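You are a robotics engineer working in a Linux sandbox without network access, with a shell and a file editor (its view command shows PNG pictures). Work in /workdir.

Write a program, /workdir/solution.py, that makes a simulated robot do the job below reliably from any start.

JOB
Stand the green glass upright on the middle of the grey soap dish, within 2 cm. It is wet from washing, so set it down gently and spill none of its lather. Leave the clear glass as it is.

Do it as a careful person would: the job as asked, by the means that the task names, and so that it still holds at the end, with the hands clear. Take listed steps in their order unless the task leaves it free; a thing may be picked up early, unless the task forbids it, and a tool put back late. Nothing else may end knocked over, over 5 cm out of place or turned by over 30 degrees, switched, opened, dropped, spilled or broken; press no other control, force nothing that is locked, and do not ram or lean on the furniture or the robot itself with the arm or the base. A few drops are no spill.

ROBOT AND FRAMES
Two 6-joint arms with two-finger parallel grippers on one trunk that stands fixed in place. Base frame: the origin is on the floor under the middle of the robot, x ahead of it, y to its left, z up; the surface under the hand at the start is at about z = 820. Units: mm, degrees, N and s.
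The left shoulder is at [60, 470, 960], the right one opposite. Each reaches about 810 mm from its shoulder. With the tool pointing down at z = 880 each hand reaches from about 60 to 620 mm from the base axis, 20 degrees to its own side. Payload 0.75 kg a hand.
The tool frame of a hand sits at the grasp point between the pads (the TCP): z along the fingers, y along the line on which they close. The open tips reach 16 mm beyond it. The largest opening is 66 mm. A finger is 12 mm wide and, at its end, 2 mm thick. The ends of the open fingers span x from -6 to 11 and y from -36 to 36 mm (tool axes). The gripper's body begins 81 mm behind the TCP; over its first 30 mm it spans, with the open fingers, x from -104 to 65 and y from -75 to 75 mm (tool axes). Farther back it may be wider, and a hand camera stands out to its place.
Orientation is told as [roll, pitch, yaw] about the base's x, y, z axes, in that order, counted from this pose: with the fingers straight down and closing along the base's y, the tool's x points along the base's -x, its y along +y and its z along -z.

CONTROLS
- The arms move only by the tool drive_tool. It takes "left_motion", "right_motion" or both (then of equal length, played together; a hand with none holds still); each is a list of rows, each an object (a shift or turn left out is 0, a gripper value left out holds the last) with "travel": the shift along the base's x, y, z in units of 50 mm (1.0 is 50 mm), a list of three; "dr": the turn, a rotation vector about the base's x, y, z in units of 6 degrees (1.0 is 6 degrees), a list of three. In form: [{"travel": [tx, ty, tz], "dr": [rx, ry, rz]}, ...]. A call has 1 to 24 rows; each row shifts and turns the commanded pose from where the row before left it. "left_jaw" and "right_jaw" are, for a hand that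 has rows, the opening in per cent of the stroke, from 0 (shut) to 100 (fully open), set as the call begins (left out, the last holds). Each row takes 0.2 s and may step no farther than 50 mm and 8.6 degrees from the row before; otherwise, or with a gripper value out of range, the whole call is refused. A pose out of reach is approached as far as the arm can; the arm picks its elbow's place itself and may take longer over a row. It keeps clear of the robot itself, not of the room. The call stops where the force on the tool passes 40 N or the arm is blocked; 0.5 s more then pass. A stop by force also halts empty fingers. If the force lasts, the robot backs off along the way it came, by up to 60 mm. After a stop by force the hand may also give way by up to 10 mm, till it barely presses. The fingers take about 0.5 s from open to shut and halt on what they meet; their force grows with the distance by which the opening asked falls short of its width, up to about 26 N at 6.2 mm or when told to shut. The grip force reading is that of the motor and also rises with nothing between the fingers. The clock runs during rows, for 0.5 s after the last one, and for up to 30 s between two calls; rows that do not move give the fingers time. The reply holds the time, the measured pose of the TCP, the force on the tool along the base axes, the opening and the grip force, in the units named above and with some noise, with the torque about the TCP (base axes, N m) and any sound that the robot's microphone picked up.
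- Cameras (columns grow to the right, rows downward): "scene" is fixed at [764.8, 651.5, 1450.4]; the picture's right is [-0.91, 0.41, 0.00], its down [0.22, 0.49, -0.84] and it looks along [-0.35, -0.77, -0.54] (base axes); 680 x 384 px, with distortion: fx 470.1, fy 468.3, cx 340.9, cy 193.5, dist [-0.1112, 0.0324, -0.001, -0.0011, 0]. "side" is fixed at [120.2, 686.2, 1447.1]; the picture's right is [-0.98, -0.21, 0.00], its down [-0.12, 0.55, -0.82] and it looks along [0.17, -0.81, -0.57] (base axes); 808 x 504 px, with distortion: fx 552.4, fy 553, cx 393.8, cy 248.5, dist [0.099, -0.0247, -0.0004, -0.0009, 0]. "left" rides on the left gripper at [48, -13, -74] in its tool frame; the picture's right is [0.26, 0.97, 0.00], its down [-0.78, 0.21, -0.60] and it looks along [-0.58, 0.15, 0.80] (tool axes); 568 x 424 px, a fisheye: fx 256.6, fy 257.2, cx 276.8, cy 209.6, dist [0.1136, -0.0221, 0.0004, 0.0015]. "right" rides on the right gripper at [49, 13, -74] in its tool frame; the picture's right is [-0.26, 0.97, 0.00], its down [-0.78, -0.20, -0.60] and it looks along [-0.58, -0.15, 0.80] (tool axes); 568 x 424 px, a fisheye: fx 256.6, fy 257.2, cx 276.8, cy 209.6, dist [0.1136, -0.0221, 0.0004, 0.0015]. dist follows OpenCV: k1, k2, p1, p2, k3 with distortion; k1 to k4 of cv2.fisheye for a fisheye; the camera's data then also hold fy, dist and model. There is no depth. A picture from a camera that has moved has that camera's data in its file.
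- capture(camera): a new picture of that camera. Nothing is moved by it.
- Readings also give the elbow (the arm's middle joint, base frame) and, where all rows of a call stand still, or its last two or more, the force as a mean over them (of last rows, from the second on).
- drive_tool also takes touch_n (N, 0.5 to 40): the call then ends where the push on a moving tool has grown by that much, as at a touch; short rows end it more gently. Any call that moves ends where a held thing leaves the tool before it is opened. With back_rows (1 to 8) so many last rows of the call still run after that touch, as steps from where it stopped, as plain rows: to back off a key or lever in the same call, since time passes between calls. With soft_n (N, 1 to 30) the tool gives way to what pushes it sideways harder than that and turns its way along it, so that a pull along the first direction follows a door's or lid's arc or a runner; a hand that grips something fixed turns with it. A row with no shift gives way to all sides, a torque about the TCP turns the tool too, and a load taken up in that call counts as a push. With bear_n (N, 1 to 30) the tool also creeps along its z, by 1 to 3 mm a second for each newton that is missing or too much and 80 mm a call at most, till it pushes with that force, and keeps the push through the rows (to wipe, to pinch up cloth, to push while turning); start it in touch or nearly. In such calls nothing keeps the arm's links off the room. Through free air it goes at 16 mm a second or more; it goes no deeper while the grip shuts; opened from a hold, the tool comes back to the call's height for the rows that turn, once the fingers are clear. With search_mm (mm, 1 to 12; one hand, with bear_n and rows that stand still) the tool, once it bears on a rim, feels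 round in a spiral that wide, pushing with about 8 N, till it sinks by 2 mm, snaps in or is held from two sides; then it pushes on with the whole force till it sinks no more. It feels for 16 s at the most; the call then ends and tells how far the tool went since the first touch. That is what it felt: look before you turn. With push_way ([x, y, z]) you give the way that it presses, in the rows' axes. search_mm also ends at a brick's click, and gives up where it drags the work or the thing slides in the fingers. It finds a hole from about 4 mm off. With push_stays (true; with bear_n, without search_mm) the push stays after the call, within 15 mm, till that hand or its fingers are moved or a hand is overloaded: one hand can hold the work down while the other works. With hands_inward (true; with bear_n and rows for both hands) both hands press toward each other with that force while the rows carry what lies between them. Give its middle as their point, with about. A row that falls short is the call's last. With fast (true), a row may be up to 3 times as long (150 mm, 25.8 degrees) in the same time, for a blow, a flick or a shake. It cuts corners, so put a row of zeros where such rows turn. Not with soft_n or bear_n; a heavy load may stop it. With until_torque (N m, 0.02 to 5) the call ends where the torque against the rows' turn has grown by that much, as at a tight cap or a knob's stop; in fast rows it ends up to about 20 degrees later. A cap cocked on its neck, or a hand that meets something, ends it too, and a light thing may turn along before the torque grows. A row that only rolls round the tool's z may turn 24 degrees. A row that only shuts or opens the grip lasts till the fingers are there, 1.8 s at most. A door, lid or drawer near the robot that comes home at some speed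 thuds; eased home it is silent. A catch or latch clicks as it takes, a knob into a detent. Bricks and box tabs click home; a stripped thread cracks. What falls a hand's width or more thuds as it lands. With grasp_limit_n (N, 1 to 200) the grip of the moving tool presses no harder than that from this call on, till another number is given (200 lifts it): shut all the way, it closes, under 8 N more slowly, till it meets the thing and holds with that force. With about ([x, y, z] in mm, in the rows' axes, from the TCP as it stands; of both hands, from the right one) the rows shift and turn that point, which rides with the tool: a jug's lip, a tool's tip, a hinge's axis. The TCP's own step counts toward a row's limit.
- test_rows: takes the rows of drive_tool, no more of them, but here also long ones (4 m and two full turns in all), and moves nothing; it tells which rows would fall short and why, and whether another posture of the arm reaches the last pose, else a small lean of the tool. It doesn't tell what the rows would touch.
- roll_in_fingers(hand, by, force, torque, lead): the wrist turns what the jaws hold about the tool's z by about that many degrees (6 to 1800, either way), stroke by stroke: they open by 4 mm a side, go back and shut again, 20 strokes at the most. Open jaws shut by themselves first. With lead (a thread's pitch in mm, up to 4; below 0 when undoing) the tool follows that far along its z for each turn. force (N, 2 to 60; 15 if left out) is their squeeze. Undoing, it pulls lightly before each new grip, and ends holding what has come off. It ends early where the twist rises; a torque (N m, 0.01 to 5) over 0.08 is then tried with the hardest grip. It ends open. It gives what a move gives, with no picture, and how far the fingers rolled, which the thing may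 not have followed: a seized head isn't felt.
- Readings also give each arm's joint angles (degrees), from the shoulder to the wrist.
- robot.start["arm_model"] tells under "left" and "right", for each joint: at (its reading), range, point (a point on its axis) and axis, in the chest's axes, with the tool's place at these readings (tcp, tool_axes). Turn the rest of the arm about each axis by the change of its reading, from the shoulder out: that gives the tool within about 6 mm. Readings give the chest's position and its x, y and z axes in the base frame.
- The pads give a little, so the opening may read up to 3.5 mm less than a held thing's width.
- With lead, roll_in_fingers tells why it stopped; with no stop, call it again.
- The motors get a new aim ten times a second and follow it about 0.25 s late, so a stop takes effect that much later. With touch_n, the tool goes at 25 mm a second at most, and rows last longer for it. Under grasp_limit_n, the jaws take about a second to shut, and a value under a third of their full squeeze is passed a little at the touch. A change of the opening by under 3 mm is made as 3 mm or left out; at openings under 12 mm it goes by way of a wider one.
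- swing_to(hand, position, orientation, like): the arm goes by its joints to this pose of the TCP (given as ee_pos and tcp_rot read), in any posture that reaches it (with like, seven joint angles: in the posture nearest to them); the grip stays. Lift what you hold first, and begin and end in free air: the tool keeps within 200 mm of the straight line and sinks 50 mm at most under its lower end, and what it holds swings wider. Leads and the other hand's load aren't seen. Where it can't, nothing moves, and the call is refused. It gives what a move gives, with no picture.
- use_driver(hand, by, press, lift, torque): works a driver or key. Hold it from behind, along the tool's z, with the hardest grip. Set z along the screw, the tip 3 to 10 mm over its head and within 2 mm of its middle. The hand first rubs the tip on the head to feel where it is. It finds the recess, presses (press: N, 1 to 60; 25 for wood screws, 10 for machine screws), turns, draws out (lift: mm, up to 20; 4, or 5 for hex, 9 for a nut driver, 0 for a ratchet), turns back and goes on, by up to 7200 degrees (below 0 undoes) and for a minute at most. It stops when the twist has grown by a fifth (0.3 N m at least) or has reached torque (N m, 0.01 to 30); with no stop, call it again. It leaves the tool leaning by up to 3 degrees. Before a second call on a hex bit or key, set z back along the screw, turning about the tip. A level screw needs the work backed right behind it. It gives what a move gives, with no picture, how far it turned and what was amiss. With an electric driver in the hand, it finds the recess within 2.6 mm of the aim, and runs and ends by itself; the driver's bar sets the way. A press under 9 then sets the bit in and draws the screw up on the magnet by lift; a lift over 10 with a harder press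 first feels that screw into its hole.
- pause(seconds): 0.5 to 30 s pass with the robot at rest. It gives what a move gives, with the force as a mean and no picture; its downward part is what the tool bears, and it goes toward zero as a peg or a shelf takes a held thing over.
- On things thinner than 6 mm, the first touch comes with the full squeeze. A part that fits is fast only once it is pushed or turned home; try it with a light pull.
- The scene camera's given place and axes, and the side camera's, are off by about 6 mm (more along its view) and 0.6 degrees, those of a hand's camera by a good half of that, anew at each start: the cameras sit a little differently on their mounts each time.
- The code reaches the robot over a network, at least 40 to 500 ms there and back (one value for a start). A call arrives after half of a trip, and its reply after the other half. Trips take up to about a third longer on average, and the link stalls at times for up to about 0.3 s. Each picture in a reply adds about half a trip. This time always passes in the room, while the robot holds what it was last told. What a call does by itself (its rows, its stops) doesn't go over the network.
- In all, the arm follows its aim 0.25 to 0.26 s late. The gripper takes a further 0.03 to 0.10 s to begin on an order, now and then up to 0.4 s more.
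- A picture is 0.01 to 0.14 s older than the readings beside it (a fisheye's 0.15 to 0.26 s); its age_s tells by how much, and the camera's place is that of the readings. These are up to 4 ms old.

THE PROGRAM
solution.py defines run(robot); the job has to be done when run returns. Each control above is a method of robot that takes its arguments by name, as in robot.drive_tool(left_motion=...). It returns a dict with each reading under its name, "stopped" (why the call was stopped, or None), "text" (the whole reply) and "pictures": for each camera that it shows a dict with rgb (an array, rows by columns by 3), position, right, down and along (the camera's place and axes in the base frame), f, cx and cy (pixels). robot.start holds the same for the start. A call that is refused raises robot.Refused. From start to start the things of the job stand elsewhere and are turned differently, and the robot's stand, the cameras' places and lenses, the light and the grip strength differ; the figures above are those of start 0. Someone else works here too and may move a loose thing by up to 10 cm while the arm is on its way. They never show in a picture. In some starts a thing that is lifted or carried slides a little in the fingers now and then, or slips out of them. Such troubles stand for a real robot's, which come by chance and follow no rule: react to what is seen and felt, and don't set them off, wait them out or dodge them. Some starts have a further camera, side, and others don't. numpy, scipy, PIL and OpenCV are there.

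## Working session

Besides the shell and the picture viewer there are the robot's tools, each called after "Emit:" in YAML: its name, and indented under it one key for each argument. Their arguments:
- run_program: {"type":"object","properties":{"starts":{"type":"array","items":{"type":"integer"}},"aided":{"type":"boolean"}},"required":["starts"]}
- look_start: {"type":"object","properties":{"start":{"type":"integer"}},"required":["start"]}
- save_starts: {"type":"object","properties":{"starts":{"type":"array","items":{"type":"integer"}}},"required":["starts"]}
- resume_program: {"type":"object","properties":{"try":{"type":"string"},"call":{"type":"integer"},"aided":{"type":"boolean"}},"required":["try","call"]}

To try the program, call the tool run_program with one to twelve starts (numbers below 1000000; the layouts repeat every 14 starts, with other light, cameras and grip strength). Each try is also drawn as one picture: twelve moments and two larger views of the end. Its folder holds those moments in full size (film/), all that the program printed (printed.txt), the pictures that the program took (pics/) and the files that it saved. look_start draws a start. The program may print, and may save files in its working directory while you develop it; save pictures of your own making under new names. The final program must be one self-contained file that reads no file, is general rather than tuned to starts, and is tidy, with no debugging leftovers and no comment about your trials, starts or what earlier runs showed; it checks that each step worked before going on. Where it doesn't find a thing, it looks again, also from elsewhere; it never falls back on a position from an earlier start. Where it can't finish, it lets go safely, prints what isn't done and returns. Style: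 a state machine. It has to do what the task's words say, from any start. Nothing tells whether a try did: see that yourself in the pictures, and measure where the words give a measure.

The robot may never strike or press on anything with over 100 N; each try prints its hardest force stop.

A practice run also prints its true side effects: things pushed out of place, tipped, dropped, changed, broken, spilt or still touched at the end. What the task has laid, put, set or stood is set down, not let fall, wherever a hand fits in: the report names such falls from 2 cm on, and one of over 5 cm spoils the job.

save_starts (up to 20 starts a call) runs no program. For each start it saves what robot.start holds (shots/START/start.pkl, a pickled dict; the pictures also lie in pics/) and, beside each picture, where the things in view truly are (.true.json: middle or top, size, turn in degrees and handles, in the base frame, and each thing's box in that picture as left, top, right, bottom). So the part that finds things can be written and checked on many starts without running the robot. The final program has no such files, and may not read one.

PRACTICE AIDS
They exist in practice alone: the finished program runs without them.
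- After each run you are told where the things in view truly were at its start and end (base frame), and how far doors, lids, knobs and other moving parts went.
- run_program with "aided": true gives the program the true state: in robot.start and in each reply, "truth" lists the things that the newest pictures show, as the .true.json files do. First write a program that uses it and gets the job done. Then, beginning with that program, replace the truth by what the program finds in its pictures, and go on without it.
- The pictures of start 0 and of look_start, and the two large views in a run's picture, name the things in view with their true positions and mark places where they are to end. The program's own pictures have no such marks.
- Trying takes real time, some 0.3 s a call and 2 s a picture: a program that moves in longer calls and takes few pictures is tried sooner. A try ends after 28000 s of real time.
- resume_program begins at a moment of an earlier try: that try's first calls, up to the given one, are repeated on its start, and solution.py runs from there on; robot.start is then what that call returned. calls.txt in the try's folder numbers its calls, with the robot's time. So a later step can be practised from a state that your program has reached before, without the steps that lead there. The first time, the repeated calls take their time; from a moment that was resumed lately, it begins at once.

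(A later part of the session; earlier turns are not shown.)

View /workdir/work/o.png

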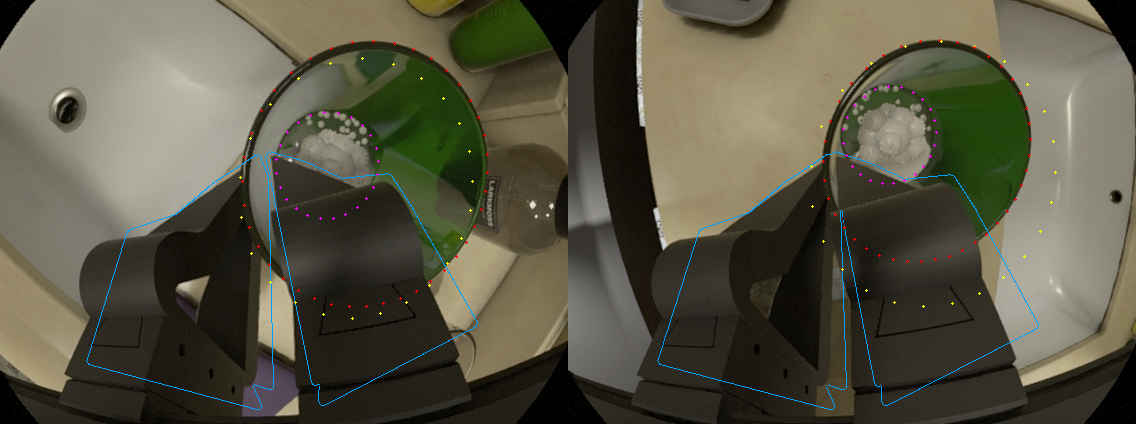

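Emit:
run_program:
  starts: [25,39,53,28,29,30,31,33,35,36,37,41]
  aided: true

```text
start 25: the program ran to its end; ended at 93 s after 58 calls; force stops 0; side effects: none; picture: runs/024_start25/film.png
truly, at the start (base frame, mm): glass middle [731.0, -375.0, 857.0], turned -164.0 degrees; soap dish middle [305.0, 147.0, 832.0], turned 67.0 degrees; microfibre cloth middle [534.0, -427.0, 827.0], its own corners [[467.0, -348.0, 821.0], [465.0, -361.0, 823.0], [461.0, -359.0, 827.0], [472.0, -351.0, 831.0]], 27% lying open; glass middle [685.0, -518.0, 862.0], turned -90.0 degrees; notice card middle [477.0, -620.0, 820.0], turned -90.0 degrees; foam soap pump middle [839.0, -509.0, 980.0], slid to -0.0 (shut 0.0, open 15.0)
truly, at the end (base frame, mm): glass middle [309.0, 148.0, 867.0], turned -111.0 degrees; soap dish middle [305.0, 147.0, 832.0], turned 67.0 degrees; white lid middle [585.0, 445.0, 1030.0], turned -60.0 degrees; water bottle middle [585.0, 445.0, 926.0], turned -60.0 degrees; microfibre cloth middle [534.0, -427.0, 827.0], its own corners [[467.0, -348.0, 821.0], [465.0, -361.0, 823.0], [461.0, -359.0, 827.0], [472.0, -351.0, 831.0]], 27% lying open; dish soap pump middle [673.0, 499.0, 991.0], slid to -0.0 (shut 0.0, open 15.0); top right drawer middle [431.0, 420.0, 664.0], slid to 0.0 (shut 0.0, open 380.0); notice card middle [477.0, -620.0, 820.0], turned -90.0 degrees
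truly, parts that move: foam soap pump slides from 0 (shut) to 15 (open) mm: -0 at the start, -0 to -0 on the way, -0 at the end; dish soap pump slides from 0 (shut) to 15 (open) mm: -0 at the start, -0 to -0 on the way, -0 at the end; tap lever turns from 0 (shut) to 25 (open) degrees: -0 at the start, -0 to -0 on the way, -0 at the end; temperature lever turns from -45 (shut) to 45 (open) degrees: -3 at the start, -3 to -3 on the way, -3 at the end; socket lid turns from 0 (shut) to 100 (open) degrees: -0 at the start, -0 to -0 on the way, -0 at the end; drain stopper turns from 0 (shut) to 90 (open) degrees: 90 at the start, 90 to 90 on the way, 90 at the end; top right drawer slides from 0 (shut) to 380 (open) mm: 0 at the start, 0 to 0 on the way, 0 at the end
The green glass stands on the soap dish, 4 mm from its middle.

start 39: the program ran to its end; ended at 91 s after 59 calls; force stops 0; side effects: none; picture: runs/024_start39/film.png
truly, at the start (base frame, mm): glass middle [731.0, -375.0, 857.0], turned -164.0 degrees; soap dish middle [305.0, 147.0, 832.0], turned 67.0 degrees; microfibre cloth middle [534.0, -427.0, 827.0], its own corners [[467.0, -348.0, 821.0], [465.0, -361.0, 823.0], [461.0, -359.0, 827.0], [472.0, -351.0, 831.0]], 27% lying open; notice card middle [477.0, -620.0, 820.0], turned -90.0 degrees; glass middle [685.0, -518.0, 862.0], turned -90.0 degrees
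truly, at the end (base frame, mm): glass middle [307.0, 150.0, 867.0], turned -106.0 degrees; soap dish middle [305.0, 147.0, 832.0], turned 67.0 degrees; white lid middle [585.0, 445.0, 1030.0], turned -60.0 degrees; water bottle middle [585.0, 445.0, 926.0], turned -60.0 degrees; microfibre cloth middle [534.0, -427.0, 827.0], its own corners [[467.0, -348.0, 821.0], [465.0, -361.0, 823.0], [461.0, -359.0, 827.0], [472.0, -351.0, 831.0]], 27% lying open; dish soap pump middle [673.0, 499.0, 991.0], slid to -0.0 (shut 0.0, open 15.0); notice card middle [477.0, -620.0, 820.0], turned -90.0 degrees; top right drawer middle [431.0, 420.0, 664.0], slid to 0.0 (shut 0.0, open 380.0)
truly, parts that move: dish soap pump slides from 0 (shut) to 15 (open) mm: -0 at the start, -0 to -0 on the way, -0 at the end; top right drawer slides from 0 (shut) to 380 (open) mm: 0 at the start, 0 to 0 on the way, 0 at the end; foam soap pump slides from 0 (shut) to 15 (open) mm: -0 at the start, -0 to -0 on the way, -0 at the end; socket lid turns from 0 (shut) to 100 (open) degrees: -0 at the start, -0 to -0 on the way, -0 at the end; tap lever turns from 0 (shut) to 25 (open) degrees: -0 at the start, -0 to -0 on the way, -0 at the end; temperature lever turns from -45 (shut) to 45 (open) degrees: -3 at the start, -3 to -3 on the way, -3 at the end; drain stopper turns from 0 (shut) to 90 (open) degrees: 90 at the start, 90 to 90 on the way, 90 at the end
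The green glass stands on the soap dish, 5 mm from its middle.

start 53: the program ran to its end; ended at 119 s after 59 calls; force stops 0; side effects: none; picture: runs/024_start53/film.png
truly, at the start (base frame, mm): glass middle [731.0, -375.0, 857.0], turned -164.0 degrees; soap dish middle [305.0, 147.0, 832.0], turned 67.0 degrees; white lid middle [585.0, 445.0, 1030.0], turned -60.0 degrees; microfibre cloth middle [534.0, -427.0, 827.0], its own corners [[467.0, -348.0, 821.0], [465.0, -361.0, 823.0], [461.0, -359.0, 827.0], [472.0, -351.0, 831.0]], 27% lying open
truly, at the end (base frame, mm): glass middle [308.0, 148.0, 867.0], turned -113.0 degrees; soap dish middle [305.0, 147.0, 832.0], turned 67.0 degrees; white lid middle [585.0, 445.0, 1030.0], turned -60.0 degrees; water bottle middle [585.0, 445.0, 926.0], turned -60.0 degrees; microfibre cloth middle [534.0, -427.0, 827.0], its own corners [[467.0, -348.0, 821.0], [465.0, -361.0, 823.0], [461.0, -359.0, 827.0], [472.0, -351.0, 831.0]], 27% lying open; dish soap pump middle [673.0, 499.0, 991.0], slid to -0.0 (shut 0.0, open 15.0); top right drawer middle [431.0, 420.0, 664.0], slid to 0.0 (shut 0.0, open 380.0); notice card middle [477.0, -620.0, 820.0], turned -90.0 degrees
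truly, parts that move: dish soap pump slides from 0 (shut) to 15 (open) mm: -0 at the start, -0 to -0 on the way, -0 at the end; top right drawer slides from 0 (shut) to 380 (open) mm: 0 at the start, 0 to 0 on the way, 0 at the end; tap lever turns from 0 (shut) to 25 (open) degrees: -0 at the start, -0 to -0 on the way, -0 at the end; drain stopper turns from 0 (shut) to 90 (open) degrees: 90 at the start, 90 to 90 on the way, 90 at the end; temperature lever turns from -45 (shut) to 45 (open) degrees: -3 at the start, -3 to -3 on the way, -3 at the end; foam soap pump slides from 0 (shut) to 15 (open) mm: -0 at the start, -0 to -0 on the way, -0 at the end; socket lid turns from 0 (shut) to 100 (open) degrees: -0 at the start, -0 to -0 on the way, -0 at the end
The green glass stands on the soap dish, 4 mm from its middle.

start 28: the program ran to its end; ended at 104 s after 55 calls; force stops 0; side effects: none; picture: runs/024_start28/film.png
truly, at the start (base frame, mm): glass middle [694.0, -426.0, 857.0], turned -161.0 degrees; soap dish middle [301.0, 194.0, 832.0], turned -100.0 degrees; microfibre cloth middle [534.0, -477.0, 827.0], its own corners [[467.0, -398.0, 821.0], [465.0, -411.0, 823.0], [461.0, -409.0, 827.0], [472.0, -401.0, 831.0]], 27% lying open
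truly, at the end (base frame, mm): glass middle [301.0, 191.0, 867.0], turned -109.0 degrees; soap dish middle [301.0, 194.0, 832.0], turned -100.0 degrees; white lid middle [585.0, 395.0, 1030.0], turned -60.0 degrees; water bottle middle [585.0, 395.0, 926.0], turned -60.0 degrees; microfibre cloth middle [534.0, -477.0, 827.0], its own corners [[467.0, -398.0, 821.0], [465.0, -411.0, 823.0], [461.0, -409.0, 827.0], [472.0, -401.0, 831.0]], 27% lying open; dish soap pump middle [673.0, 449.0, 991.0], slid to -0.0 (shut 0.0, open 15.0); top right drawer middle [431.0, 370.0, 664.0], slid to 0.0 (shut 0.0, open 380.0); paper bag middle [572.0, 597.0, 881.0]; dish soap bottle middle [675.0, 455.0, 889.0], turned -70.0 degrees
truly, parts that move: dish soap pump slides from 0 (shut) to 15 (open) mm: -0 at the start, -0 to -0 on the way, -0 at the end; top right drawer slides from 0 (shut) to 380 (open) mm: 0 at the start, 0 to 0 on the way, 0 at the end; tap lever turns from 0 (shut) to 25 (open) degrees: -0 at the start, -0 to -0 on the way, -0 at the end; drain stopper turns from 0 (shut) to 90 (open) degrees: 90 at the start, 90 to 90 on the way, 90 at the end; temperature lever turns from -45 (shut) to 45 (open) degrees: -3 at the start, -3 to -3 on the way, -3 at the end; foam soap pump slides from 0 (shut) to 15 (open) mm: -0 at the start, -0 to -0 on the way, -0 at the end; socket lid turns from 0 (shut) to 100 (open) degrees: -0 at the start, -0 to -0 on the way, -0 at the end
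The green glass stands on the soap dish, 3 mm from its middle.

start 29: the program ran to its end; ended at 85 s after 53 calls; force stops 0; side effects: none; picture: runs/024_start29/film.png
truly, at the start (base frame, mm): glass middle [686.0, -400.0, 857.0], turned 21.0 degrees; soap dish middle [320.0, 156.0, 832.0], turned 82.0 degrees; microfibre cloth middle [534.0, -427.0, 827.0], its own corners [[467.0, -348.0, 821.0], [465.0, -361.0, 823.0], [461.0, -359.0, 827.0], [472.0, -351.0, 831.0]], 27% lying open; drain stopper middle [628.0, -98.0, 669.0], turned to 90.0 degrees (shut 0.0, open 90.0)
truly, at the end (base frame, mm): glass middle [316.0, 159.0, 867.0], turned 76.0 degrees; soap dish middle [320.0, 156.0, 832.0], turned 83.0 degrees; white lid middle [585.0, 445.0, 1030.0], turned -60.0 degrees; water bottle middle [585.0, 445.0, 926.0], turned -60.0 degrees; microfibre cloth middle [534.0, -427.0, 827.0], its own corners [[467.0, -348.0, 821.0], [465.0, -361.0, 823.0], [461.0, -359.0, 827.0], [472.0, -351.0, 831.0]], 27% lying open; dish soap pump middle [673.0, 499.0, 991.0], slid to -0.0 (shut 0.0, open 15.0); top right drawer middle [431.0, 420.0, 664.0], slid to 0.0 (shut 0.0, open 380.0); notice card middle [477.0, -620.0, 820.0], turned -90.0 degrees
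truly, parts that move: drain stopper turns from 0 (shut) to 90 (open) degrees: 90 at the start, 90 to 90 on the way, 90 at the end; dish soap pump slides from 0 (shut) to 15 (open) mm: -0 at the start, -0 to -0 on the way, -0 at the end; top right drawer slides from 0 (shut) to 380 (open) mm: 0 at the start, 0 to 0 on the way, 0 at the end; foam soap pump slides from 0 (shut) to 15 (open) mm: -0 at the start, -0 to -0 on the way, -0 at the end; socket lid turns from 0 (shut) to 100 (open) degrees: -0 at the start, -0 to -0 on the way, -0 at the end; tap lever turns from 0 (shut) to 25 (open) degrees: -0 at the start, -0 to -0 on the way, -0 at the end; temperature lever turns from -45 (shut) to 45 (open) degrees: -3 at the start, -3 to -3 on the way, -3 at the end
The green glass stands on the soap dish, 2 mm from its middle.

start 30: the program ran to its end; ended at 133 s after 78 calls; force stops 0; side effects: none; picture: runs/024_start30/film.png
truly, at the start (base frame, mm): glass middle [704.0, -426.0, 857.0], turned -179.0 degrees; soap dish middle [402.0, 137.0, 832.0], turned 97.0 degrees; microfibre cloth middle [534.0, -427.0, 827.0], its own corners [[467.0, -348.0, 821.0], [465.0, -361.0, 823.0], [461.0, -359.0, 827.0], [472.0, -351.0, 831.0]], 27% lying open; notice card middle [477.0, -620.0, 820.0], turned -90.0 degrees
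truly, at the end (base frame, mm): glass middle [402.0, 135.0, 867.0], turned -95.0 degrees; soap dish middle [402.0, 137.0, 832.0], turned 97.0 degrees; white lid middle [585.0, 445.0, 1030.0], turned -60.0 degrees; microfibre cloth middle [534.0, -427.0, 827.0], its own corners [[467.0, -348.0, 821.0], [465.0, -361.0, 823.0], [461.0, -359.0, 827.0], [472.0, -351.0, 831.0]], 27% lying open; water bottle middle [585.0, 445.0, 926.0], turned -60.0 degrees; dish soap pump middle [673.0, 499.0, 991.0], slid to -0.0 (shut 0.0, open 15.0); notice card middle [477.0, -620.0, 820.0], turned -90.0 degrees; top right drawer middle [431.0, 420.0, 664.0], slid to 0.0 (shut 0.0, open 380.0)
truly, parts that move: dish soap pump slides from 0 (shut) to 15 (open) mm: -0 at the start, -0 to -0 on the way, -0 at the end; top right drawer slides from 0 (shut) to 380 (open) mm: 0 at the start, 0 to 0 on the way, 0 at the end; foam soap pump slides from 0 (shut) to 15 (open) mm: -0 at the start, -0 to -0 on the way, -0 at the end; socket lid turns from 0 (shut) to 100 (open) degrees: -0 at the start, -0 to -0 on the way, -0 at the end; tap lever turns from 0 (shut) to 25 (open) degrees: -0 at the start, -0 to -0 on the way, -0 at the end; temperature lever turns from -45 (shut) to 45 (open) degrees: -3 at the start, -3 to -3 on the way, -3 at the end; drain stopper turns from 0 (shut) to 90 (open) degrees: 90 at the start, 90 to 90 on the way, 90 at the end
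The green glass stands on the soap dish, 3 mm from its middle.

start 31: the program ran to its end; ended at 93 s after 56 calls; force stops 0; side effects: none; picture: runs/024_start31/film.png
truly, at the start (base frame, mm): glass middle [710.0, -373.0, 857.0], turned 57.0 degrees; soap dish middle [340.0, 200.0, 832.0], turned 180.0 degrees; microfibre cloth middle [534.0, -427.0, 827.0], its own corners [[467.0, -348.0, 821.0], [465.0, -361.0, 823.0], [461.0, -359.0, 827.0], [472.0, -351.0, 831.0]], 27% lying open; white lid middle [585.0, 445.0, 1030.0], turned -60.0 degrees; water bottle middle [585.0, 445.0, 926.0], turned -60.0 degrees
truly, at the end (base frame, mm): glass middle [340.0, 200.0, 867.0], turned 122.0 degrees; soap dish middle [340.0, 200.0, 832.0], turned 180.0 degrees; white lid middle [585.0, 445.0, 1030.0], turned -60.0 degrees; water bottle middle [585.0, 445.0, 926.0], turned -60.0 degrees; microfibre cloth middle [534.0, -427.0, 827.0], its own corners [[467.0, -348.0, 821.0], [465.0, -361.0, 823.0], [461.0, -359.0, 827.0], [472.0, -351.0, 831.0]], 27% lying open; dish soap pump middle [673.0, 499.0, 991.0], slid to -0.0 (shut 0.0, open 15.0); top right drawer middle [431.0, 420.0, 664.0], slid to 0.0 (shut 0.0, open 380.0); notice card middle [477.0, -620.0, 820.0], turned -90.0 degrees
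truly, parts that move: dish soap pump slides from 0 (shut) to 15 (open) mm: -0 at the start, -0 to -0 on the way, -0 at the end; top right drawer slides from 0 (shut) to 380 (open) mm: 0 at the start, 0 to 0 on the way, 0 at the end; foam soap pump slides from 0 (shut) to 15 (open) mm: -0 at the start, -0 to -0 on the way, -0 at the end; socket lid turns from 0 (shut) to 100 (open) degrees: -0 at the start, -0 to -0 on the way, -0 at the end; tap lever turns from 0 (shut) to 25 (open) degrees: -0 at the start, -0 to -0 on the way, -0 at the end; temperature lever turns from -45 (shut) to 45 (open) degrees: -3 at the start, -3 to -3 on the way, -3 at the end; drain stopper turns from 0 (shut) to 90 (open) degrees: 90 at the start, 90 to 90 on the way, 90 at the end
The green glass stands on the soap dish, 1 mm from its middle.

start 33: the program ran to its end; ended at 88 s after 55 calls; force stops 0; side effects: none; picture: runs/024_start33/film.png
truly, at the start (base frame, mm): glass middle [671.0, -386.0, 857.0], turned 28.0 degrees; soap dish middle [324.0, 156.0, 832.0], turned 178.0 degrees; microfibre cloth middle [534.0, -427.0, 827.0], its own corners [[467.0, -348.0, 821.0], [465.0, -361.0, 823.0], [461.0, -359.0, 827.0], [472.0, -351.0, 831.0]], 27% lying open
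truly, at the end (base frame, mm): glass middle [320.0, 155.0, 867.0], turned 76.0 degrees; soap dish middle [324.0, 156.0, 832.0], turned 178.0 degrees; white lid middle [585.0, 445.0, 1030.0], turned -60.0 degrees; water bottle middle [585.0, 445.0, 926.0], turned -60.0 degrees; microfibre cloth middle [534.0, -427.0, 827.0], its own corners [[467.0, -348.0, 821.0], [465.0, -361.0, 823.0], [461.0, -359.0, 827.0], [472.0, -351.0, 831.0]], 27% lying open; dish soap pump middle [673.0, 499.0, 991.0], slid to -0.0 (shut 0.0, open 15.0); top right drawer middle [431.0, 420.0, 664.0], slid to 0.0 (shut 0.0, open 380.0); notice card middle [477.0, -620.0, 820.0], turned -90.0 degrees
truly, parts that move: dish soap pump slides from 0 (shut) to 15 (open) mm: -0 at the start, -0 to -0 on the way, -0 at the end; top right drawer slides from 0 (shut) to 380 (open) mm: 0 at the start, 0 to 0 on the way, 0 at the end; foam soap pump slides from 0 (shut) to 15 (open) mm: -0 at the start, -0 to -0 on the way, -0 at the end; socket lid turns from 0 (shut) to 100 (open) degrees: -0 at the start, -0 to -0 on the way, -0 at the end; tap lever turns from 0 (shut) to 25 (open) degrees: -0 at the start, -0 to -0 on the way, -0 at the end; temperature lever turns from -45 (shut) to 45 (open) degrees: -3 at the start, -3 to -3 on the way, -3 at the end; drain stopper turns from 0 (shut) to 90 (open) degrees: 90 at the start, 90 to 90 on the way, 90 at the end
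The green glass stands on the soap dish, 3 mm from its middle.

start 35: the program ran to its end; ended at 116 s after 79 calls; force stops 0; side effects: none; picture: runs/024_start35/film.png
truly, at the start (base frame, mm): glass middle [734.0, -397.0, 857.0], turned -80.0 degrees; soap dish middle [423.0, 261.0, 832.0], turned -18.0 degrees; microfibre cloth middle [584.0, -427.0, 827.0], its own corners [[517.0, -348.0, 821.0], [515.0, -361.0, 823.0], [511.0, -359.0, 827.0], [522.0, -351.0, 831.0]], 27% lying open
truly, at the end (base frame, mm): glass middle [420.0, 264.0, 867.0], turned -5.0 degrees; soap dish middle [423.0, 261.0, 832.0], turned -18.0 degrees; white lid middle [635.0, 445.0, 1030.0], turned -60.0 degrees; water bottle middle [635.0, 445.0, 926.0], turned -60.0 degrees; microfibre cloth middle [584.0, -427.0, 827.0], its own corners [[517.0, -348.0, 821.0], [515.0, -361.0, 823.0], [511.0, -359.0, 827.0], [522.0, -351.0, 831.0]], 27% lying open
truly, parts that move: drain stopper turns from 0 (shut) to 90 (open) degrees: 90 at the start, 90 to 90 on the way, 90 at the end; tap lever turns from 0 (shut) to 25 (open) degrees: -0 at the start, -0 to -0 on the way, -0 at the end; temperature lever turns from -45 (shut) to 45 (open) degrees: -3 at the start, -3 to -3 on the way, -3 at the end; foam soap pump slides from 0 (shut) to 15 (open) mm: -0 at the start, -0 to -0 on the way, -0 at the end; socket lid turns from 0 (shut) to 100 (open) degrees: -0 at the start, -0 to -0 on the way, -0 at the end; top right drawer slides from 0 (shut) to 380 (open) mm: 0 at the start, 0 to 0 on the way, 0 at the end; dish soap pump slides from 0 (shut) to 15 (open) mm: -0 at the start, -0 to -0 on the way, -0 at the end
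The green glass stands on the soap dish, 3 mm from its middle.

start 36: the program ran to its end; ended at 100 s after 57 calls; force stops 0; side effects: none; picture: runs/024_start36/film.png
truly, at the start (base frame, mm): glass middle [673.0, -403.0, 857.0], turned 102.0 degrees; soap dish middle [327.0, 234.0, 832.0], turned 24.0 degrees; microfibre cloth middle [534.0, -427.0, 827.0], its own corners [[467.0, -348.0, 821.0], [465.0, -361.0, 823.0], [461.0, -359.0, 827.0], [472.0, -351.0, 831.0]], 27% lying open; white lid middle [585.0, 445.0, 1030.0], turned -60.0 degrees
truly, at the end (base frame, mm): glass middle [328.0, 235.0, 867.0], turned 163.0 degrees; soap dish middle [327.0, 234.0, 832.0], turned 24.0 degrees; white lid middle [585.0, 445.0, 1030.0], turned -60.0 degrees; water bottle middle [585.0, 445.0, 926.0], turned -60.0 degrees; microfibre cloth middle [534.0, -427.0, 827.0], its own corners [[467.0, -348.0, 821.0], [465.0, -361.0, 823.0], [461.0, -359.0, 827.0], [472.0, -351.0, 831.0]], 27% lying open; dish soap pump middle [673.0, 499.0, 991.0], slid to -0.0 (shut 0.0, open 15.0); top right drawer middle [431.0, 420.0, 664.0], slid to 0.0 (shut 0.0, open 380.0); notice card middle [477.0, -620.0, 820.0], turned -90.0 degrees
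truly, parts that move: dish soap pump slides from 0 (shut) to 15 (open) mm: -0 at the start, -0 to -0 on the way, -0 at the end; foam soap pump slides from 0 (shut) to 15 (open) mm: -0 at the start, -0 to -0 on the way, -0 at the end; socket lid turns from 0 (shut) to 100 (open) degrees: -0 at the start, -0 to -0 on the way, -0 at the end; tap lever turns from 0 (shut) to 25 (open) degrees: -0 at the start, -0 to -0 on the way, -0 at the end; temperature lever turns from -45 (shut) to 45 (open) degrees: -3 at the start, -3 to -3 on the way, -3 at the end; drain stopper turns from 0 (shut) to 90 (open) degrees: 90 at the start, 90 to 90 on the way, 90 at the end; top right drawer slides from 0 (shut) to 380 (open) mm: 0 at the start, 0 to 0 on the way, 0 at the end
The green glass stands on the soap dish, 3 mm from its middle.

start 37: the program ran to its end; ended at 118 s after 76 calls; force stops 0; side effects: none; picture: runs/024_start37/film.png
truly, at the start (base frame, mm): glass middle [761.0, -399.0, 857.0], turned 164.0 degrees; soap dish middle [424.0, 213.0, 832.0], turned 16.0 degrees; microfibre cloth middle [584.0, -427.0, 827.0], its own corners [[517.0, -348.0, 821.0], [515.0, -361.0, 823.0], [511.0, -359.0, 827.0], [522.0, -351.0, 831.0]], 27% lying open; notice card middle [527.0, -620.0, 820.0], turned -90.0 degrees; glass middle [734.0, -533.0, 862.0], turned -90.0 degrees
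truly, at the end (base frame, mm): glass middle [426.0, 217.0, 867.0], turned -122.0 degrees; soap dish middle [424.0, 213.0, 832.0], turned 16.0 degrees; white lid middle [635.0, 445.0, 1030.0], turned -60.0 degrees; microfibre cloth middle [584.0, -427.0, 827.0], its own corners [[517.0, -348.0, 821.0], [515.0, -361.0, 823.0], [511.0, -359.0, 827.0], [522.0, -351.0, 831.0]], 27% lying open; water bottle middle [635.0, 445.0, 926.0], turned -60.0 degrees
truly, parts that move: foam soap pump slides from 0 (shut) to 15 (open) mm: -0 at the start, -0 to -0 on the way, -0 at the end; socket lid turns from 0 (shut) to 100 (open) degrees: -0 at the start, -0 to -0 on the way, -0 at the end; tap lever turns from 0 (shut) to 25 (open) degrees: -0 at the start, -0 to -0 on the way, -0 at the end; temperature lever turns from -45 (shut) to 45 (open) degrees: -3 at the start, -3 to -3 on the way, -3 at the end; drain stopper turns from 0 (shut) to 90 (open) degrees: 90 at the start, 90 to 90 on the way, 90 at the end; dish soap pump slides from 0 (shut) to 15 (open) mm: -0 at the start, -0 to -0 on the way, -0 at the end
The green glass stands on the soap dish, 5 mm from its middle.

start 41: the program ran to its end; ended at 118 s after 77 calls; force stops 0; side effects: none; picture: runs/024_start41/film.png
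truly, at the start (base frame, mm): glass middle [761.0, -395.0, 857.0], turned -89.0 degrees; soap dish middle [367.0, 212.0, 832.0], turned 107.0 degrees; microfibre cloth middle [534.0, -427.0, 827.0], its own corners [[467.0, -348.0, 821.0], [465.0, -361.0, 823.0], [461.0, -359.0, 827.0], [472.0, -351.0, 831.0]], 27% lying open
truly, at the end (base frame, mm): glass middle [370.0, 209.0, 867.0], turned -4.0 degrees; soap dish middle [367.0, 212.0, 832.0], turned 107.0 degrees; white lid middle [585.0, 445.0, 1030.0], turned -60.0 degrees; water bottle middle [585.0, 445.0, 926.0], turned -60.0 degrees; microfibre cloth middle [534.0, -427.0, 827.0], its own corners [[467.0, -348.0, 821.0], [465.0, -361.0, 823.0], [461.0, -359.0, 827.0], [472.0, -351.0, 831.0]], 27% lying open; dish soap pump middle [673.0, 499.0, 991.0], slid to -0.0 (shut 0.0, open 15.0); notice card middle [477.0, -620.0, 820.0], turned -90.0 degrees
truly, parts that move: dish soap pump slides from 0 (shut) to 15 (open) mm: -0 at the start, -0 to -0 on the way, -0 at the end; top right drawer slides from 0 (shut) to 380 (open) mm: 0 at the start, 0 to 0 on the way, 0 at the end; tap lever turns from 0 (shut) to 25 (open) degrees: -0 at the start, -0 to -0 on the way, -0 at the end; drain stopper turns from 0 (shut) to 90 (open) degrees: 90 at the start, 90 to 90 on the way, 90 at the end; temperature lever turns from -45 (shut) to 45 (open) degrees: -3 at the start, -3 to -3 on the way, -3 at the end; foam soap pump slides from 0 (shut) to 15 (open) mm: -0 at the start, -0 to -0 on the way, -0 at the end; socket lid turns from 0 (shut) to 100 (open) degrees: -0 at the start, -0 to -0 on the way, -0 at the end
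The green glass stands on the soap dish, 5 mm from its middle.
```

```bash
cd /workdir; ls; wc work/core.py; cat work/core.py | sed -n 1,420p
```

```text
pics
runs
shots
solution.py
start0
work
 1041  5918 48057 work/core.py
"""Stand the green glass upright on the middle of the grey soap dish.

The glass is wider than the jaws, so a hand pinches its wall at the rim. Where
one arm can't reach both the glass and the dish, the glass is set down on the
counter between the arms and the other hand takes it on from there.
Lengths are in mm, angles in degrees, places in the base frame.
"""
from collections import Counter, namedtuple
from enum import Enum, auto

import cv2
import numpy as np
from scipy import ndimage, optimize
from scipy.spatial.transform import Rotation

UP = np.array([0.0, 0.0, 1.0])

# The things
COUNTER = 820.0
GLASS_HEIGHT, RIM_RADIUS, FLARE = 75.0, 42.5, 9.3
LATHER_RADIUS, LATHER_DEPTH = 28.5, 62.0     # the white disc in the glass, below the rim
DISH_HALF, DISH_CORNER = np.array([61.8, 44.3]), 23.5
DISH_HEIGHT, DISH_FLOOR = 24.0, 9.0
DISH_YAWS = np.arange(0, 180, 12)

# The robot
JOINTS = [0, 1, 3, 4, 5, 6]                  # of the seven that are read, those that turn
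JOINT_PLAY = np.array([0.2, 1.25, 0.45, 0.2, 0.3, 0.2])   # lag that friction causes
MOST_BIAS = 3.0                              # steady lag of a joint, from its load
HAND_LENGTH = 200.0                          # from the wrist to the TCP
EASY_REACH, FULL_REACH = 575.0, 602.0        # from the shoulder to the wrist
ROW_TIME, MOST_ROWS = 0.2, 24
TOOL_DOWN = np.diag([-1.0, 1.0, -1.0])
FINGERTIP = np.array([[12.5, 12.9, -5.8], [9.0, -0.2, 16.8], [-1.1, -0.5, 16.2], [-11.4, 2.4, -11.8]])
TIP_CORNER, TIP_WIDTH = np.array([-6.0, 0.0, 16.0]), 17.0
FINGER_TAPER = 15.0                          # of the finger's edge behind that corner

# The handling
LEAN = 12.0                                  # of the tool, to lie along the flared wall
CARRY_TILT, MOST_TILT = 25, 55               # of a pinch to carry with, and of one to draw the glass nearer
LONGEST_CHORD = 48.0
NEAR = 650.0                                 # from the shoulder; a far glass is drawn in to this
SOFT_GRIP, FULL_GRIP, TOUCH_FORCE = 15.0, 200.0, 6.0
JAW_OPEN, EMPTY = 55, 0.8                    # per cent; mm
LOOK_BACK, HOVER_BACK = 90.0, 56.0           # along the tool, from the pinch
CARRY_HEIGHT, DRAW_HEIGHT = 42.0, 15.0       # of the glass's foot over the counter
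SIGHT_DISTANCES = 55.0, 110.0                # short of the dish, so that the load doesn't hide it
CENTRED, TOLERANCE = 13.0, 20.0

Glass = namedtuple("Glass", "rim axis")      # middle of the rim, and the upward axis
Pad = namedtuple("Pad", "point normal")      # of the finger outside the glass


# ---------------------------------------------------------------- geometry

def unit(v):
    return v / (np.linalg.norm(v, axis=-1, keepdims=True) + 1e-9)


def turn(vector):
    return Rotation.from_rotvec(vector, degrees=True).as_matrix()


def turn_vector(matrix):
    return Rotation.from_matrix(matrix).as_rotvec(degrees=True)


def turn_between(a, b):
    """The rotation vector that takes direction a to direction b."""
    return unit(np.cross(a, b)) * np.degrees(np.arccos(np.clip(a @ b, -1, 1)))


def angle_between(a, b):
    return np.linalg.norm(turn_between(a, b))


def heading(angle):
    a = np.radians(angle)
    return np.stack([np.cos(a), np.sin(a), np.zeros_like(a)], -1)


def flat_distance(a, b):
    return np.linalg.norm(np.asarray(a)[..., :2] - np.asarray(b)[..., :2], axis=-1)


def at_height(point, z):
    point = np.array(point, float)
    point[..., 2] = z
    return point


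def plane_axes(normal):
    a = unit(np.cross([0.0, 1.0, 0.0], normal))
    return np.array([a, np.cross(normal, a)])


def spokes(normal, count):
    return heading(np.arange(count) * 360 / count)[:, :2] @ plane_axes(normal)


def grid(xs, ys, z):
    x, y = np.meshgrid(xs, ys, indexing="ij")
    return np.stack([x, y, np.full(x.shape, float(z))], -1)


def dish_outline(count, yaw):
    """Evenly spaced points of the dish's outline about its middle, and their outward normals."""
    angle = np.arange(721) / 2 + 0.25
    normal = heading(angle)[:, :2]
    point = np.sign(normal) * (DISH_HALF - DISH_CORNER) + DISH_CORNER * normal
    length = np.r_[0, np.cumsum(np.linalg.norm(np.diff(point, axis=0), axis=1))]
    even = (np.arange(count) + 0.5) * length[-1] / count
    point = np.stack([np.interp(even, length, point[:, 0]), np.interp(even, length, point[:, 1]), 0 * even], -1)
    return point @ turn(UP * yaw).T, heading(np.interp(even, length, angle) + yaw)


# ---------------------------------------------------------------- pictures

class View:
    """A picture and its camera. Colour maps are logarithmic, so that light and shade matter little."""

    def __init__(self, picture):
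        self.rgb = np.asarray(picture["rgb"], np.float32)
        self.eye = np.array(picture["position"], float)
        self.axes = np.array([picture[k] for k in ("right", "down", "along")], float)
        self.focal = np.array([picture["f"], picture.get("fy", picture["f"])])
        self.middle = np.array([picture["cx"], picture["cy"]])
        self.dist = list(picture.get("dist", [])) + [0.0] * 5
        self.fisheye = picture.get("model") == "fisheye"
        self.hidden = np.zeros(self.rgb.shape[:2], np.uint8)

    def project(self, points):
        x, y, z = np.moveaxis((points - self.eye) @ self.axes.T, -1, 0)
        k = self.dist
        if self.fisheye:
            r = np.hypot(x, y) + 1e-9
            angle = np.arctan2(r, z)
            scale = angle * np.polyval([k[3], k[2], k[1], k[0], 1], angle ** 2) / r
            u, v, valid = x * scale, y * scale, angle < 1.4
        else:
            a, b = x / np.maximum(z, 1), y / np.maximum(z, 1)
            r2 = a * a + b * b
            scale = np.polyval([k[4], k[1], k[0], 1], r2)
            u = a * scale + 2 * k[2] * a * b + k[3] * (r2 + 2 * a * a)
            v = b * scale + k[2] * (r2 + 2 * b * b) + 2 * k[3] * a * b
            valid = r2 < 1.5
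        return np.where(valid[..., None], np.stack([u, v], -1) * self.focal + self.middle, -9.0)

    @staticmethod
    def read(image, pixels):
        return ndimage.map_coordinates(image, [pixels[..., 1], pixels[..., 0]], order=1, cval=np.nan)

    def sample(self, image, points):
        """The image's values at these points; NaN outside the picture and where it is hidden."""
        return self.read(np.where(self.hidden, np.nan, image), self.project(points))

    def hide(self, points, margin):
        """Leave out what lies behind the convex hull of these points."""
        pixels = self.project(points)
        hull = cv2.convexHull(np.int32(pixels[(pixels != -9.0).all(-1)]))
        if hull is not None:
            cv2.fillConvexPoly(self.hidden, hull, 1)
            cv2.polylines(self.hidden, [hull], True, 1, 2 * margin)

    def hide_glass(self, glass):
        ring = spokes(glass.axis, 24)
        self.hide(np.r_[glass.rim + ring * RIM_RADIUS, glass.rim - glass.axis * GLASS_HEIGHT + ring * 30], 3)

    def level(self, vertical, pivot):
        """Turn the camera about this point, so that what it sees as the vertical points up."""
        rot = turn(turn_between(vertical, UP))
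        self.eye, self.axes = pivot + rot @ (self.eye - pivot), self.axes @ rot.T

    def channels(self, blur):
        return np.moveaxis(cv2.GaussianBlur(self.rgb, (0, 0), blur) + 5, -1, 0)

    def brightness(self, weights=(0.4, 0.4, 0.2)):
        return np.log(np.tensordot(weights, self.channels(0.8), 1))

    def greenness(self):
        r, g, b = self.channels(1.0)
        return np.log(g / np.maximum(r, b))

    def yellowness(self):
        r, g, b = self.channels(1.2)
        return np.log((r + g) / 2 / b)

    def purpleness(self):
        r, g, b = self.channels(1.5)
        return np.log(np.minimum(r, b) / g)


def steepest(profiles, offsets):
    """For each profile, where it rises most over eight samples, and by how much."""
    rise = np.nan_to_num(profiles[:, 8:] - profiles[:, :-8])
    best = rise.argmax(1)
    inner = (best > 0) & (best < rise.shape[1] - 1)
    return offsets[4:-4][best], rise.max(1) * inner


def camera_shift(view, origin, axes, width):
    """How far a hand's camera sits from its given place (tool axes), told by the open fingertips."""
    sides = np.repeat([-1.0, 1.0], 18)[:, None]
    steps = np.repeat(np.diff(FINGERTIP, axis=0), 6, 0)
    edge = np.repeat(FINGERTIP[:-1], 6, 0) + steps * np.tile(np.linspace(0.15, 0.85, 6), 3)[:, None]
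    mirror = np.c_[np.ones(36), sides, np.ones(36)]
    edge = np.tile(edge + [0, width / 2, 0], (2, 1)) * mirror

    def pixels(shift):
        return view.project(origin + (edge - shift) @ axes.T)

    along = unit(pixels(-unit(np.tile(steps, (2, 1))) * mirror) - pixels(0))
    outward = along[:, ::-1] * [-1, 1] * sides
    light = np.log(view.channels(0.8).max(0))
    trials = np.mgrid[-10:11, -8:9, -12:13].reshape(3, -1).T.astype(float)
    at = pixels(trials[:, None])
    contrast = np.nan_to_num(view.read(light, at + 2.5 * outward) - view.read(light, at - 2.5 * outward))
    fit = np.clip(contrast / 0.5, 0, 1).mean(1)
    if fit.max() < 0.6:
        return np.zeros(3)
    first = trials[fit.argmax()]
    offsets = np.arange(-4, 4.1, 0.25)
    where, _ = steepest(view.read(np.exp(light), pixels(first)[:, None] + outward[:, None] * offsets[:, None]), offsets)
    found = pixels(first) + outward * where[:, None]
    return optimize.least_squares(lambda s: np.r_[((pixels(s) - found) * outward).sum(1), 0.1 * s],
                                  first, loss="soft_l1", f_scale=0.7).x


def glass_scores(view, places):
    """How well the picture shows a dark green tumbler standing on each of these places (up to 1)."""
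    green = np.clip((view.greenness() - 0.04) / 0.12, 0, 1)
    away = unit((places - view.eye) * [1, 1, 0])[..., None, :]
    across = np.cross(away, UP)

    def rings(*specs):
        parts = [(z, r, heading(np.array(angles, float))) for z, r, angles in specs]
        return np.concatenate([places[..., None, :] + z * UP + r * (h[:, :1] * away + h[:, 1:2] * across)
                               for z, r, h in parts], -2)

    def mean(image, points):
        return np.nan_to_num(view.sample(image, points)).mean(-1)

    inside = rings((70, 34, range(0, 360, 45)), (45, 31, range(22, 360, 45)), (15, 27, range(90, 271, 45)))
    around = rings((82, 56, range(-90, 91, 30)), (40, 52, (-90, 90)), (0, 46, range(90, 271, 30)))
    light = np.exp(view.brightness((0, 1, 0)))
    darker = np.clip((1 - mean(light, inside) / (mean(light, around) + 1e-6)) / 0.25, 0.3, 1)
    return (mean(green, inside) - mean(green, around)) * darker


def dish_scores(view, tops, step):
    """How well the picture shows the grey dish's top on each place of a grid (up to 1), for each of DISH_YAWS."""
    pad = int(90 / step)
    yellow = np.pad(view.sample(view.yellowness(), tops), pad, constant_values=np.nan)
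    rows, cols = tops.shape[:2]

    def shifted(offset):
        i, j = np.round(offset[:2] / step).astype(int) + pad
        return yellow[i:i + rows, j:j + cols]

    scores = []
    for yaw in DISH_YAWS:
        outline, outward = dish_outline(24, yaw)
        core = np.fmax.reduce([shifted(p / 2) for p in outline[::4]]) - 0.05
        contrast = [shifted(p + (2 * step + 2) * n) - np.fmax(shifted(p - (step + 2) * n), core)
                    for p, n in zip(outline, outward)]
        scores.append(np.nan_to_num(np.clip(np.array(contrast) / 0.15, -0.5, 1)).mean(0))
    purple = ndimage.uniform_filter(np.nan_to_num(view.sample(view.purpleness(), tops)), int(60 / step))
    return np.array(scores) * np.clip((0.2 - purple) / 0.1, 0.3, 1)


def bare_counter(view, places):
    """For each place, the share of a patch round it that shows nothing but the beige counter."""
    patches = places[:, None] + np.concatenate([spokes(UP, 12) * r for r in (15, 38, 60)])
    yellow = view.sample(view.yellowness(), patches)
    if np.isnan(yellow).all():
        return np.zeros(len(places))
    usual = np.nanpercentile(yellow, 65)
    return (np.abs(yellow - usual) < 0.1).mean(1) * (usual > 0.1)


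def visible_mean(values):
    """The mean over the first axis of what isn't NaN, lowered where less than half is there."""
    return np.nansum(values, 0) / np.maximum(np.isfinite(values).sum(0), len(values) / 2)


def best_circle(view, image, centre, normal, radius, reach, green=None):
    """The circle in this plane, within reach, whose outside is most clearly brighter: (score, middle)."""
    half = int(reach + radius + 4)
    span = np.arange(-half, half + 1.0)
    plane = centre + grid(span, span, 0)[..., :2] @ plane_axes(normal)
    light = view.sample(image, plane)

    def shifted(values, offset):
        i, j = half + np.round(offset).astype(int)
        return values[i - reach:i + reach + 1, j - reach:j + reach + 1]

    ring = spokes(UP, 60)[:, :2]
    contrast = np.array([shifted(light, d * (radius + 1.5)) - shifted(light, d * (radius - 1.2)) for d in ring])
    score = visible_mean(np.clip(contrast / 0.4, -0.25, 1))
    if green is not None:
        green = view.sample(green, plane)
        share = visible_mean(np.array([shifted(green, d * (radius - inset)) for d in ring[::3] for inset in (6, 14)]))
        score = score * np.clip(share / 0.25, 0, 1)
    i, j = np.unravel_index(score.argmax(), score.shape)
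    return score[i, j], plane[half - reach + i, half - reach + j]


def edge_points(view, image, outline, outward, window, least):
    """Points near an outline at which the image rises outward, and which of them are clear."""
    offsets = np.linspace(-1.5, 1.5, 25) * window
    where, rise = steepest(view.sample(image, outline[:, None] + outward[:, None] * offsets[:, None]), offsets)
    return outline + outward * where[:, None], rise > least


def onto_plane(view, points, centre, normal):
    rays = points - view.eye
    return view.eye + rays * ((centre - view.eye) @ normal / (rays @ normal))[:, None] - centre


def soften(misses, scale):
    """Misses whose squares grow only slowly beyond this scale, so that stray edges count little."""
    return np.sign(misses) * scale * np.sqrt(np.log1p((misses / scale) ** 2))


def refine_glass(view, first, pad):
    """Fit a glass to the edges of its rim and lather: (how much of the rim shows as a dark band, glass)."""
    light, shade = view.brightness(), -view.brightness((0.3, 0, 0.7))

    def circle_edge(image, centre, normal, radius, window):
        ring = spokes(normal, 90)
        points, clear = edge_points(view, image, centre + ring * radius, ring, window, 0.13)
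        return points[clear]

    def off_circle(points, centre, normal, radius):
        return np.linalg.norm(onto_plane(view, points, centre, normal), axis=1) - radius

    def glass_of(x):
        return Glass(x[:3], unit(first.axis + np.radians(x[3:]) @ plane_axes(first.axis)))

    def off_pad(rim, axis):
        if pad is None:
            return []
        lean = np.arcsin(axis @ pad.normal)
        gap = (rim - pad.point) @ pad.normal - RIM_RADIUS * np.cos(lean)
        return [1.5 * (gap + 0.6), 0.5 * (np.degrees(lean) - FLARE)]

    def misfit(x):
        rim, axis = glass_of(x)
        edges = np.r_[off_circle(rim_edge, rim, axis, RIM_RADIUS),
                      0.4 * off_circle(lather_edge, rim - axis * LATHER_DEPTH, axis, LATHER_RADIUS)]
        return np.r_[soften(edges, 0.5), off_pad(rim, axis), 0.06 * x[3:], 0.02 * (rim - first.rim)]

    x, lather_edge = np.r_[first.rim, 0, 0], np.zeros((0, 3))
    for window in (2.5, 2, 1.5):
        rim, axis = glass_of(x)
        rim_edge = circle_edge(light, rim, axis, RIM_RADIUS, window)
        if window == 2:
            score, lather = best_circle(view, shade, rim - axis * LATHER_DEPTH, axis, LATHER_RADIUS, 9)
            if score > 0.35:
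                lather_edge = circle_edge(shade, lather, axis, LATHER_RADIUS, 2.5)
        x = optimize.least_squares(misfit, x).x
    glass = glass_of(x)
    outside, band, inside = (view.sample(light, glass.rim + spokes(glass.axis, 90) * (RIM_RADIUS + step))
                             for step in (1.5, -1.0, -5.0))
    close = (np.abs(off_circle(rim_edge, *glass, RIM_RADIUS)) < 0.7).sum() / max(np.isfinite(band).sum(), 40)
    return close * visible_mean(0.5 + np.clip((np.minimum(outside, inside) - band) / 0.3, 0, 0.5)), glass


def fit_glass(view, guess, reach, pad=None):
    """The glass near this guess in a close picture, from its dark rim and white lather; or None.

    A held glass has its wall against a finger's pad, and may have slid down it and swung about its normal.
    """
    light, green = view.brightness(), np.clip((view.greenness() - 0.03) / 0.1, 0, 1)
    if pad is None:
        ray = (guess.rim - view.eye) / ((view.eye - guess.rim) @ guess.axis)
        trials = [Glass(guess.rim + ray * depth, guess.axis) for depth in range(-21, 22, 3)]
    else:
        trials = [Glass(guess.rim - guess.axis * depth, turn(pad.normal * angle) @ guess.axis)
                  for depth in range(-9, 37, 3) for angle in range(-21, 22, 7)]
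    circles = []
    for rim, axis in trials:
        score, rim = best_circle(view, light, rim, axis, RIM_RADIUS, reach, green)
        circles.append((score, Glass(rim, axis)))
    circles.sort(key=lambda circle: -circle[0])
    fits = [refine_glass(view, first, pad) for score, first in circles[:6] if score > 0.4]
    quality, glass = max(fits, key=lambda fit: fit[0], default=(0, None))
    return glass if quality > 0.45 else None


def refine_dish(view, centre, yaw):
    """Fit the dish's top to its edges: (the share of its outline that shows less that which is missing, its middle)."""
    yellow, first = view.yellowness(), np.r_[centre, yaw]

    def misfit(x):
        local = np.abs(onto_plane(view, edge, x[:3], UP) @ turn(UP * x[3]))[:, :2] - (DISH_HALF - DISH_CORNER)
        off = np.linalg.norm(np.maximum(local, 0), axis=1) + np.minimum(local.max(1), 0) - DISH_CORNER
        return np.r_[soften(off, window / 5), (x - first) * [0.01, 0.01, 0.1, 0.01]]

    x, slack = first, np.array([30, 30, 12, 20])
    for window in (10, 6, 4):
        outline, outward = dish_outline(96, x[3])
        edge, clear = edge_points(view, yellow, x[:3] + outline, outward, window, 0.06)
        edge = edge[clear]
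        x = optimize.least_squares(misfit, x, bounds=(first - slack, first + slack)).x
    shown = (np.abs(misfit(x)[:len(edge)]) < 1).sum()
    unhidden = np.isfinite(view.sample(yellow, x[:3] + outline + 5 * outward) + view.sample(yellow, x[:3] + outline - 5 * outward))
    return (shown - max(unhidden.sum() - shown, 0)) / 96, x[:3]


def fit_dish(view, guess, reach):
    """The middle of the dish's top near this guess in a close picture; or None."""
    span = np.arange(-reach - 90, reach + 91, 3.0)
    tops = grid(guess[0] + span, guess[1] + span, guess[2])
    scores = np.where(flat_distance(tops, guess) <= reach, dish_scores(view, tops, 3.0), -1).reshape(len(DISH_YAWS), -1)
    fits = [refine_dish(view, tops.reshape(-1, 3)[scores[i].argmax()], DISH_YAWS[i])
            for i in np.argsort(-scores.max(1))[:5] if scores[i].max() > 0.2]
    quality, centre = max(fits, key=lambda fit: fit[0], default=(0, None))
    return centre if quality > 0.34 else None
```

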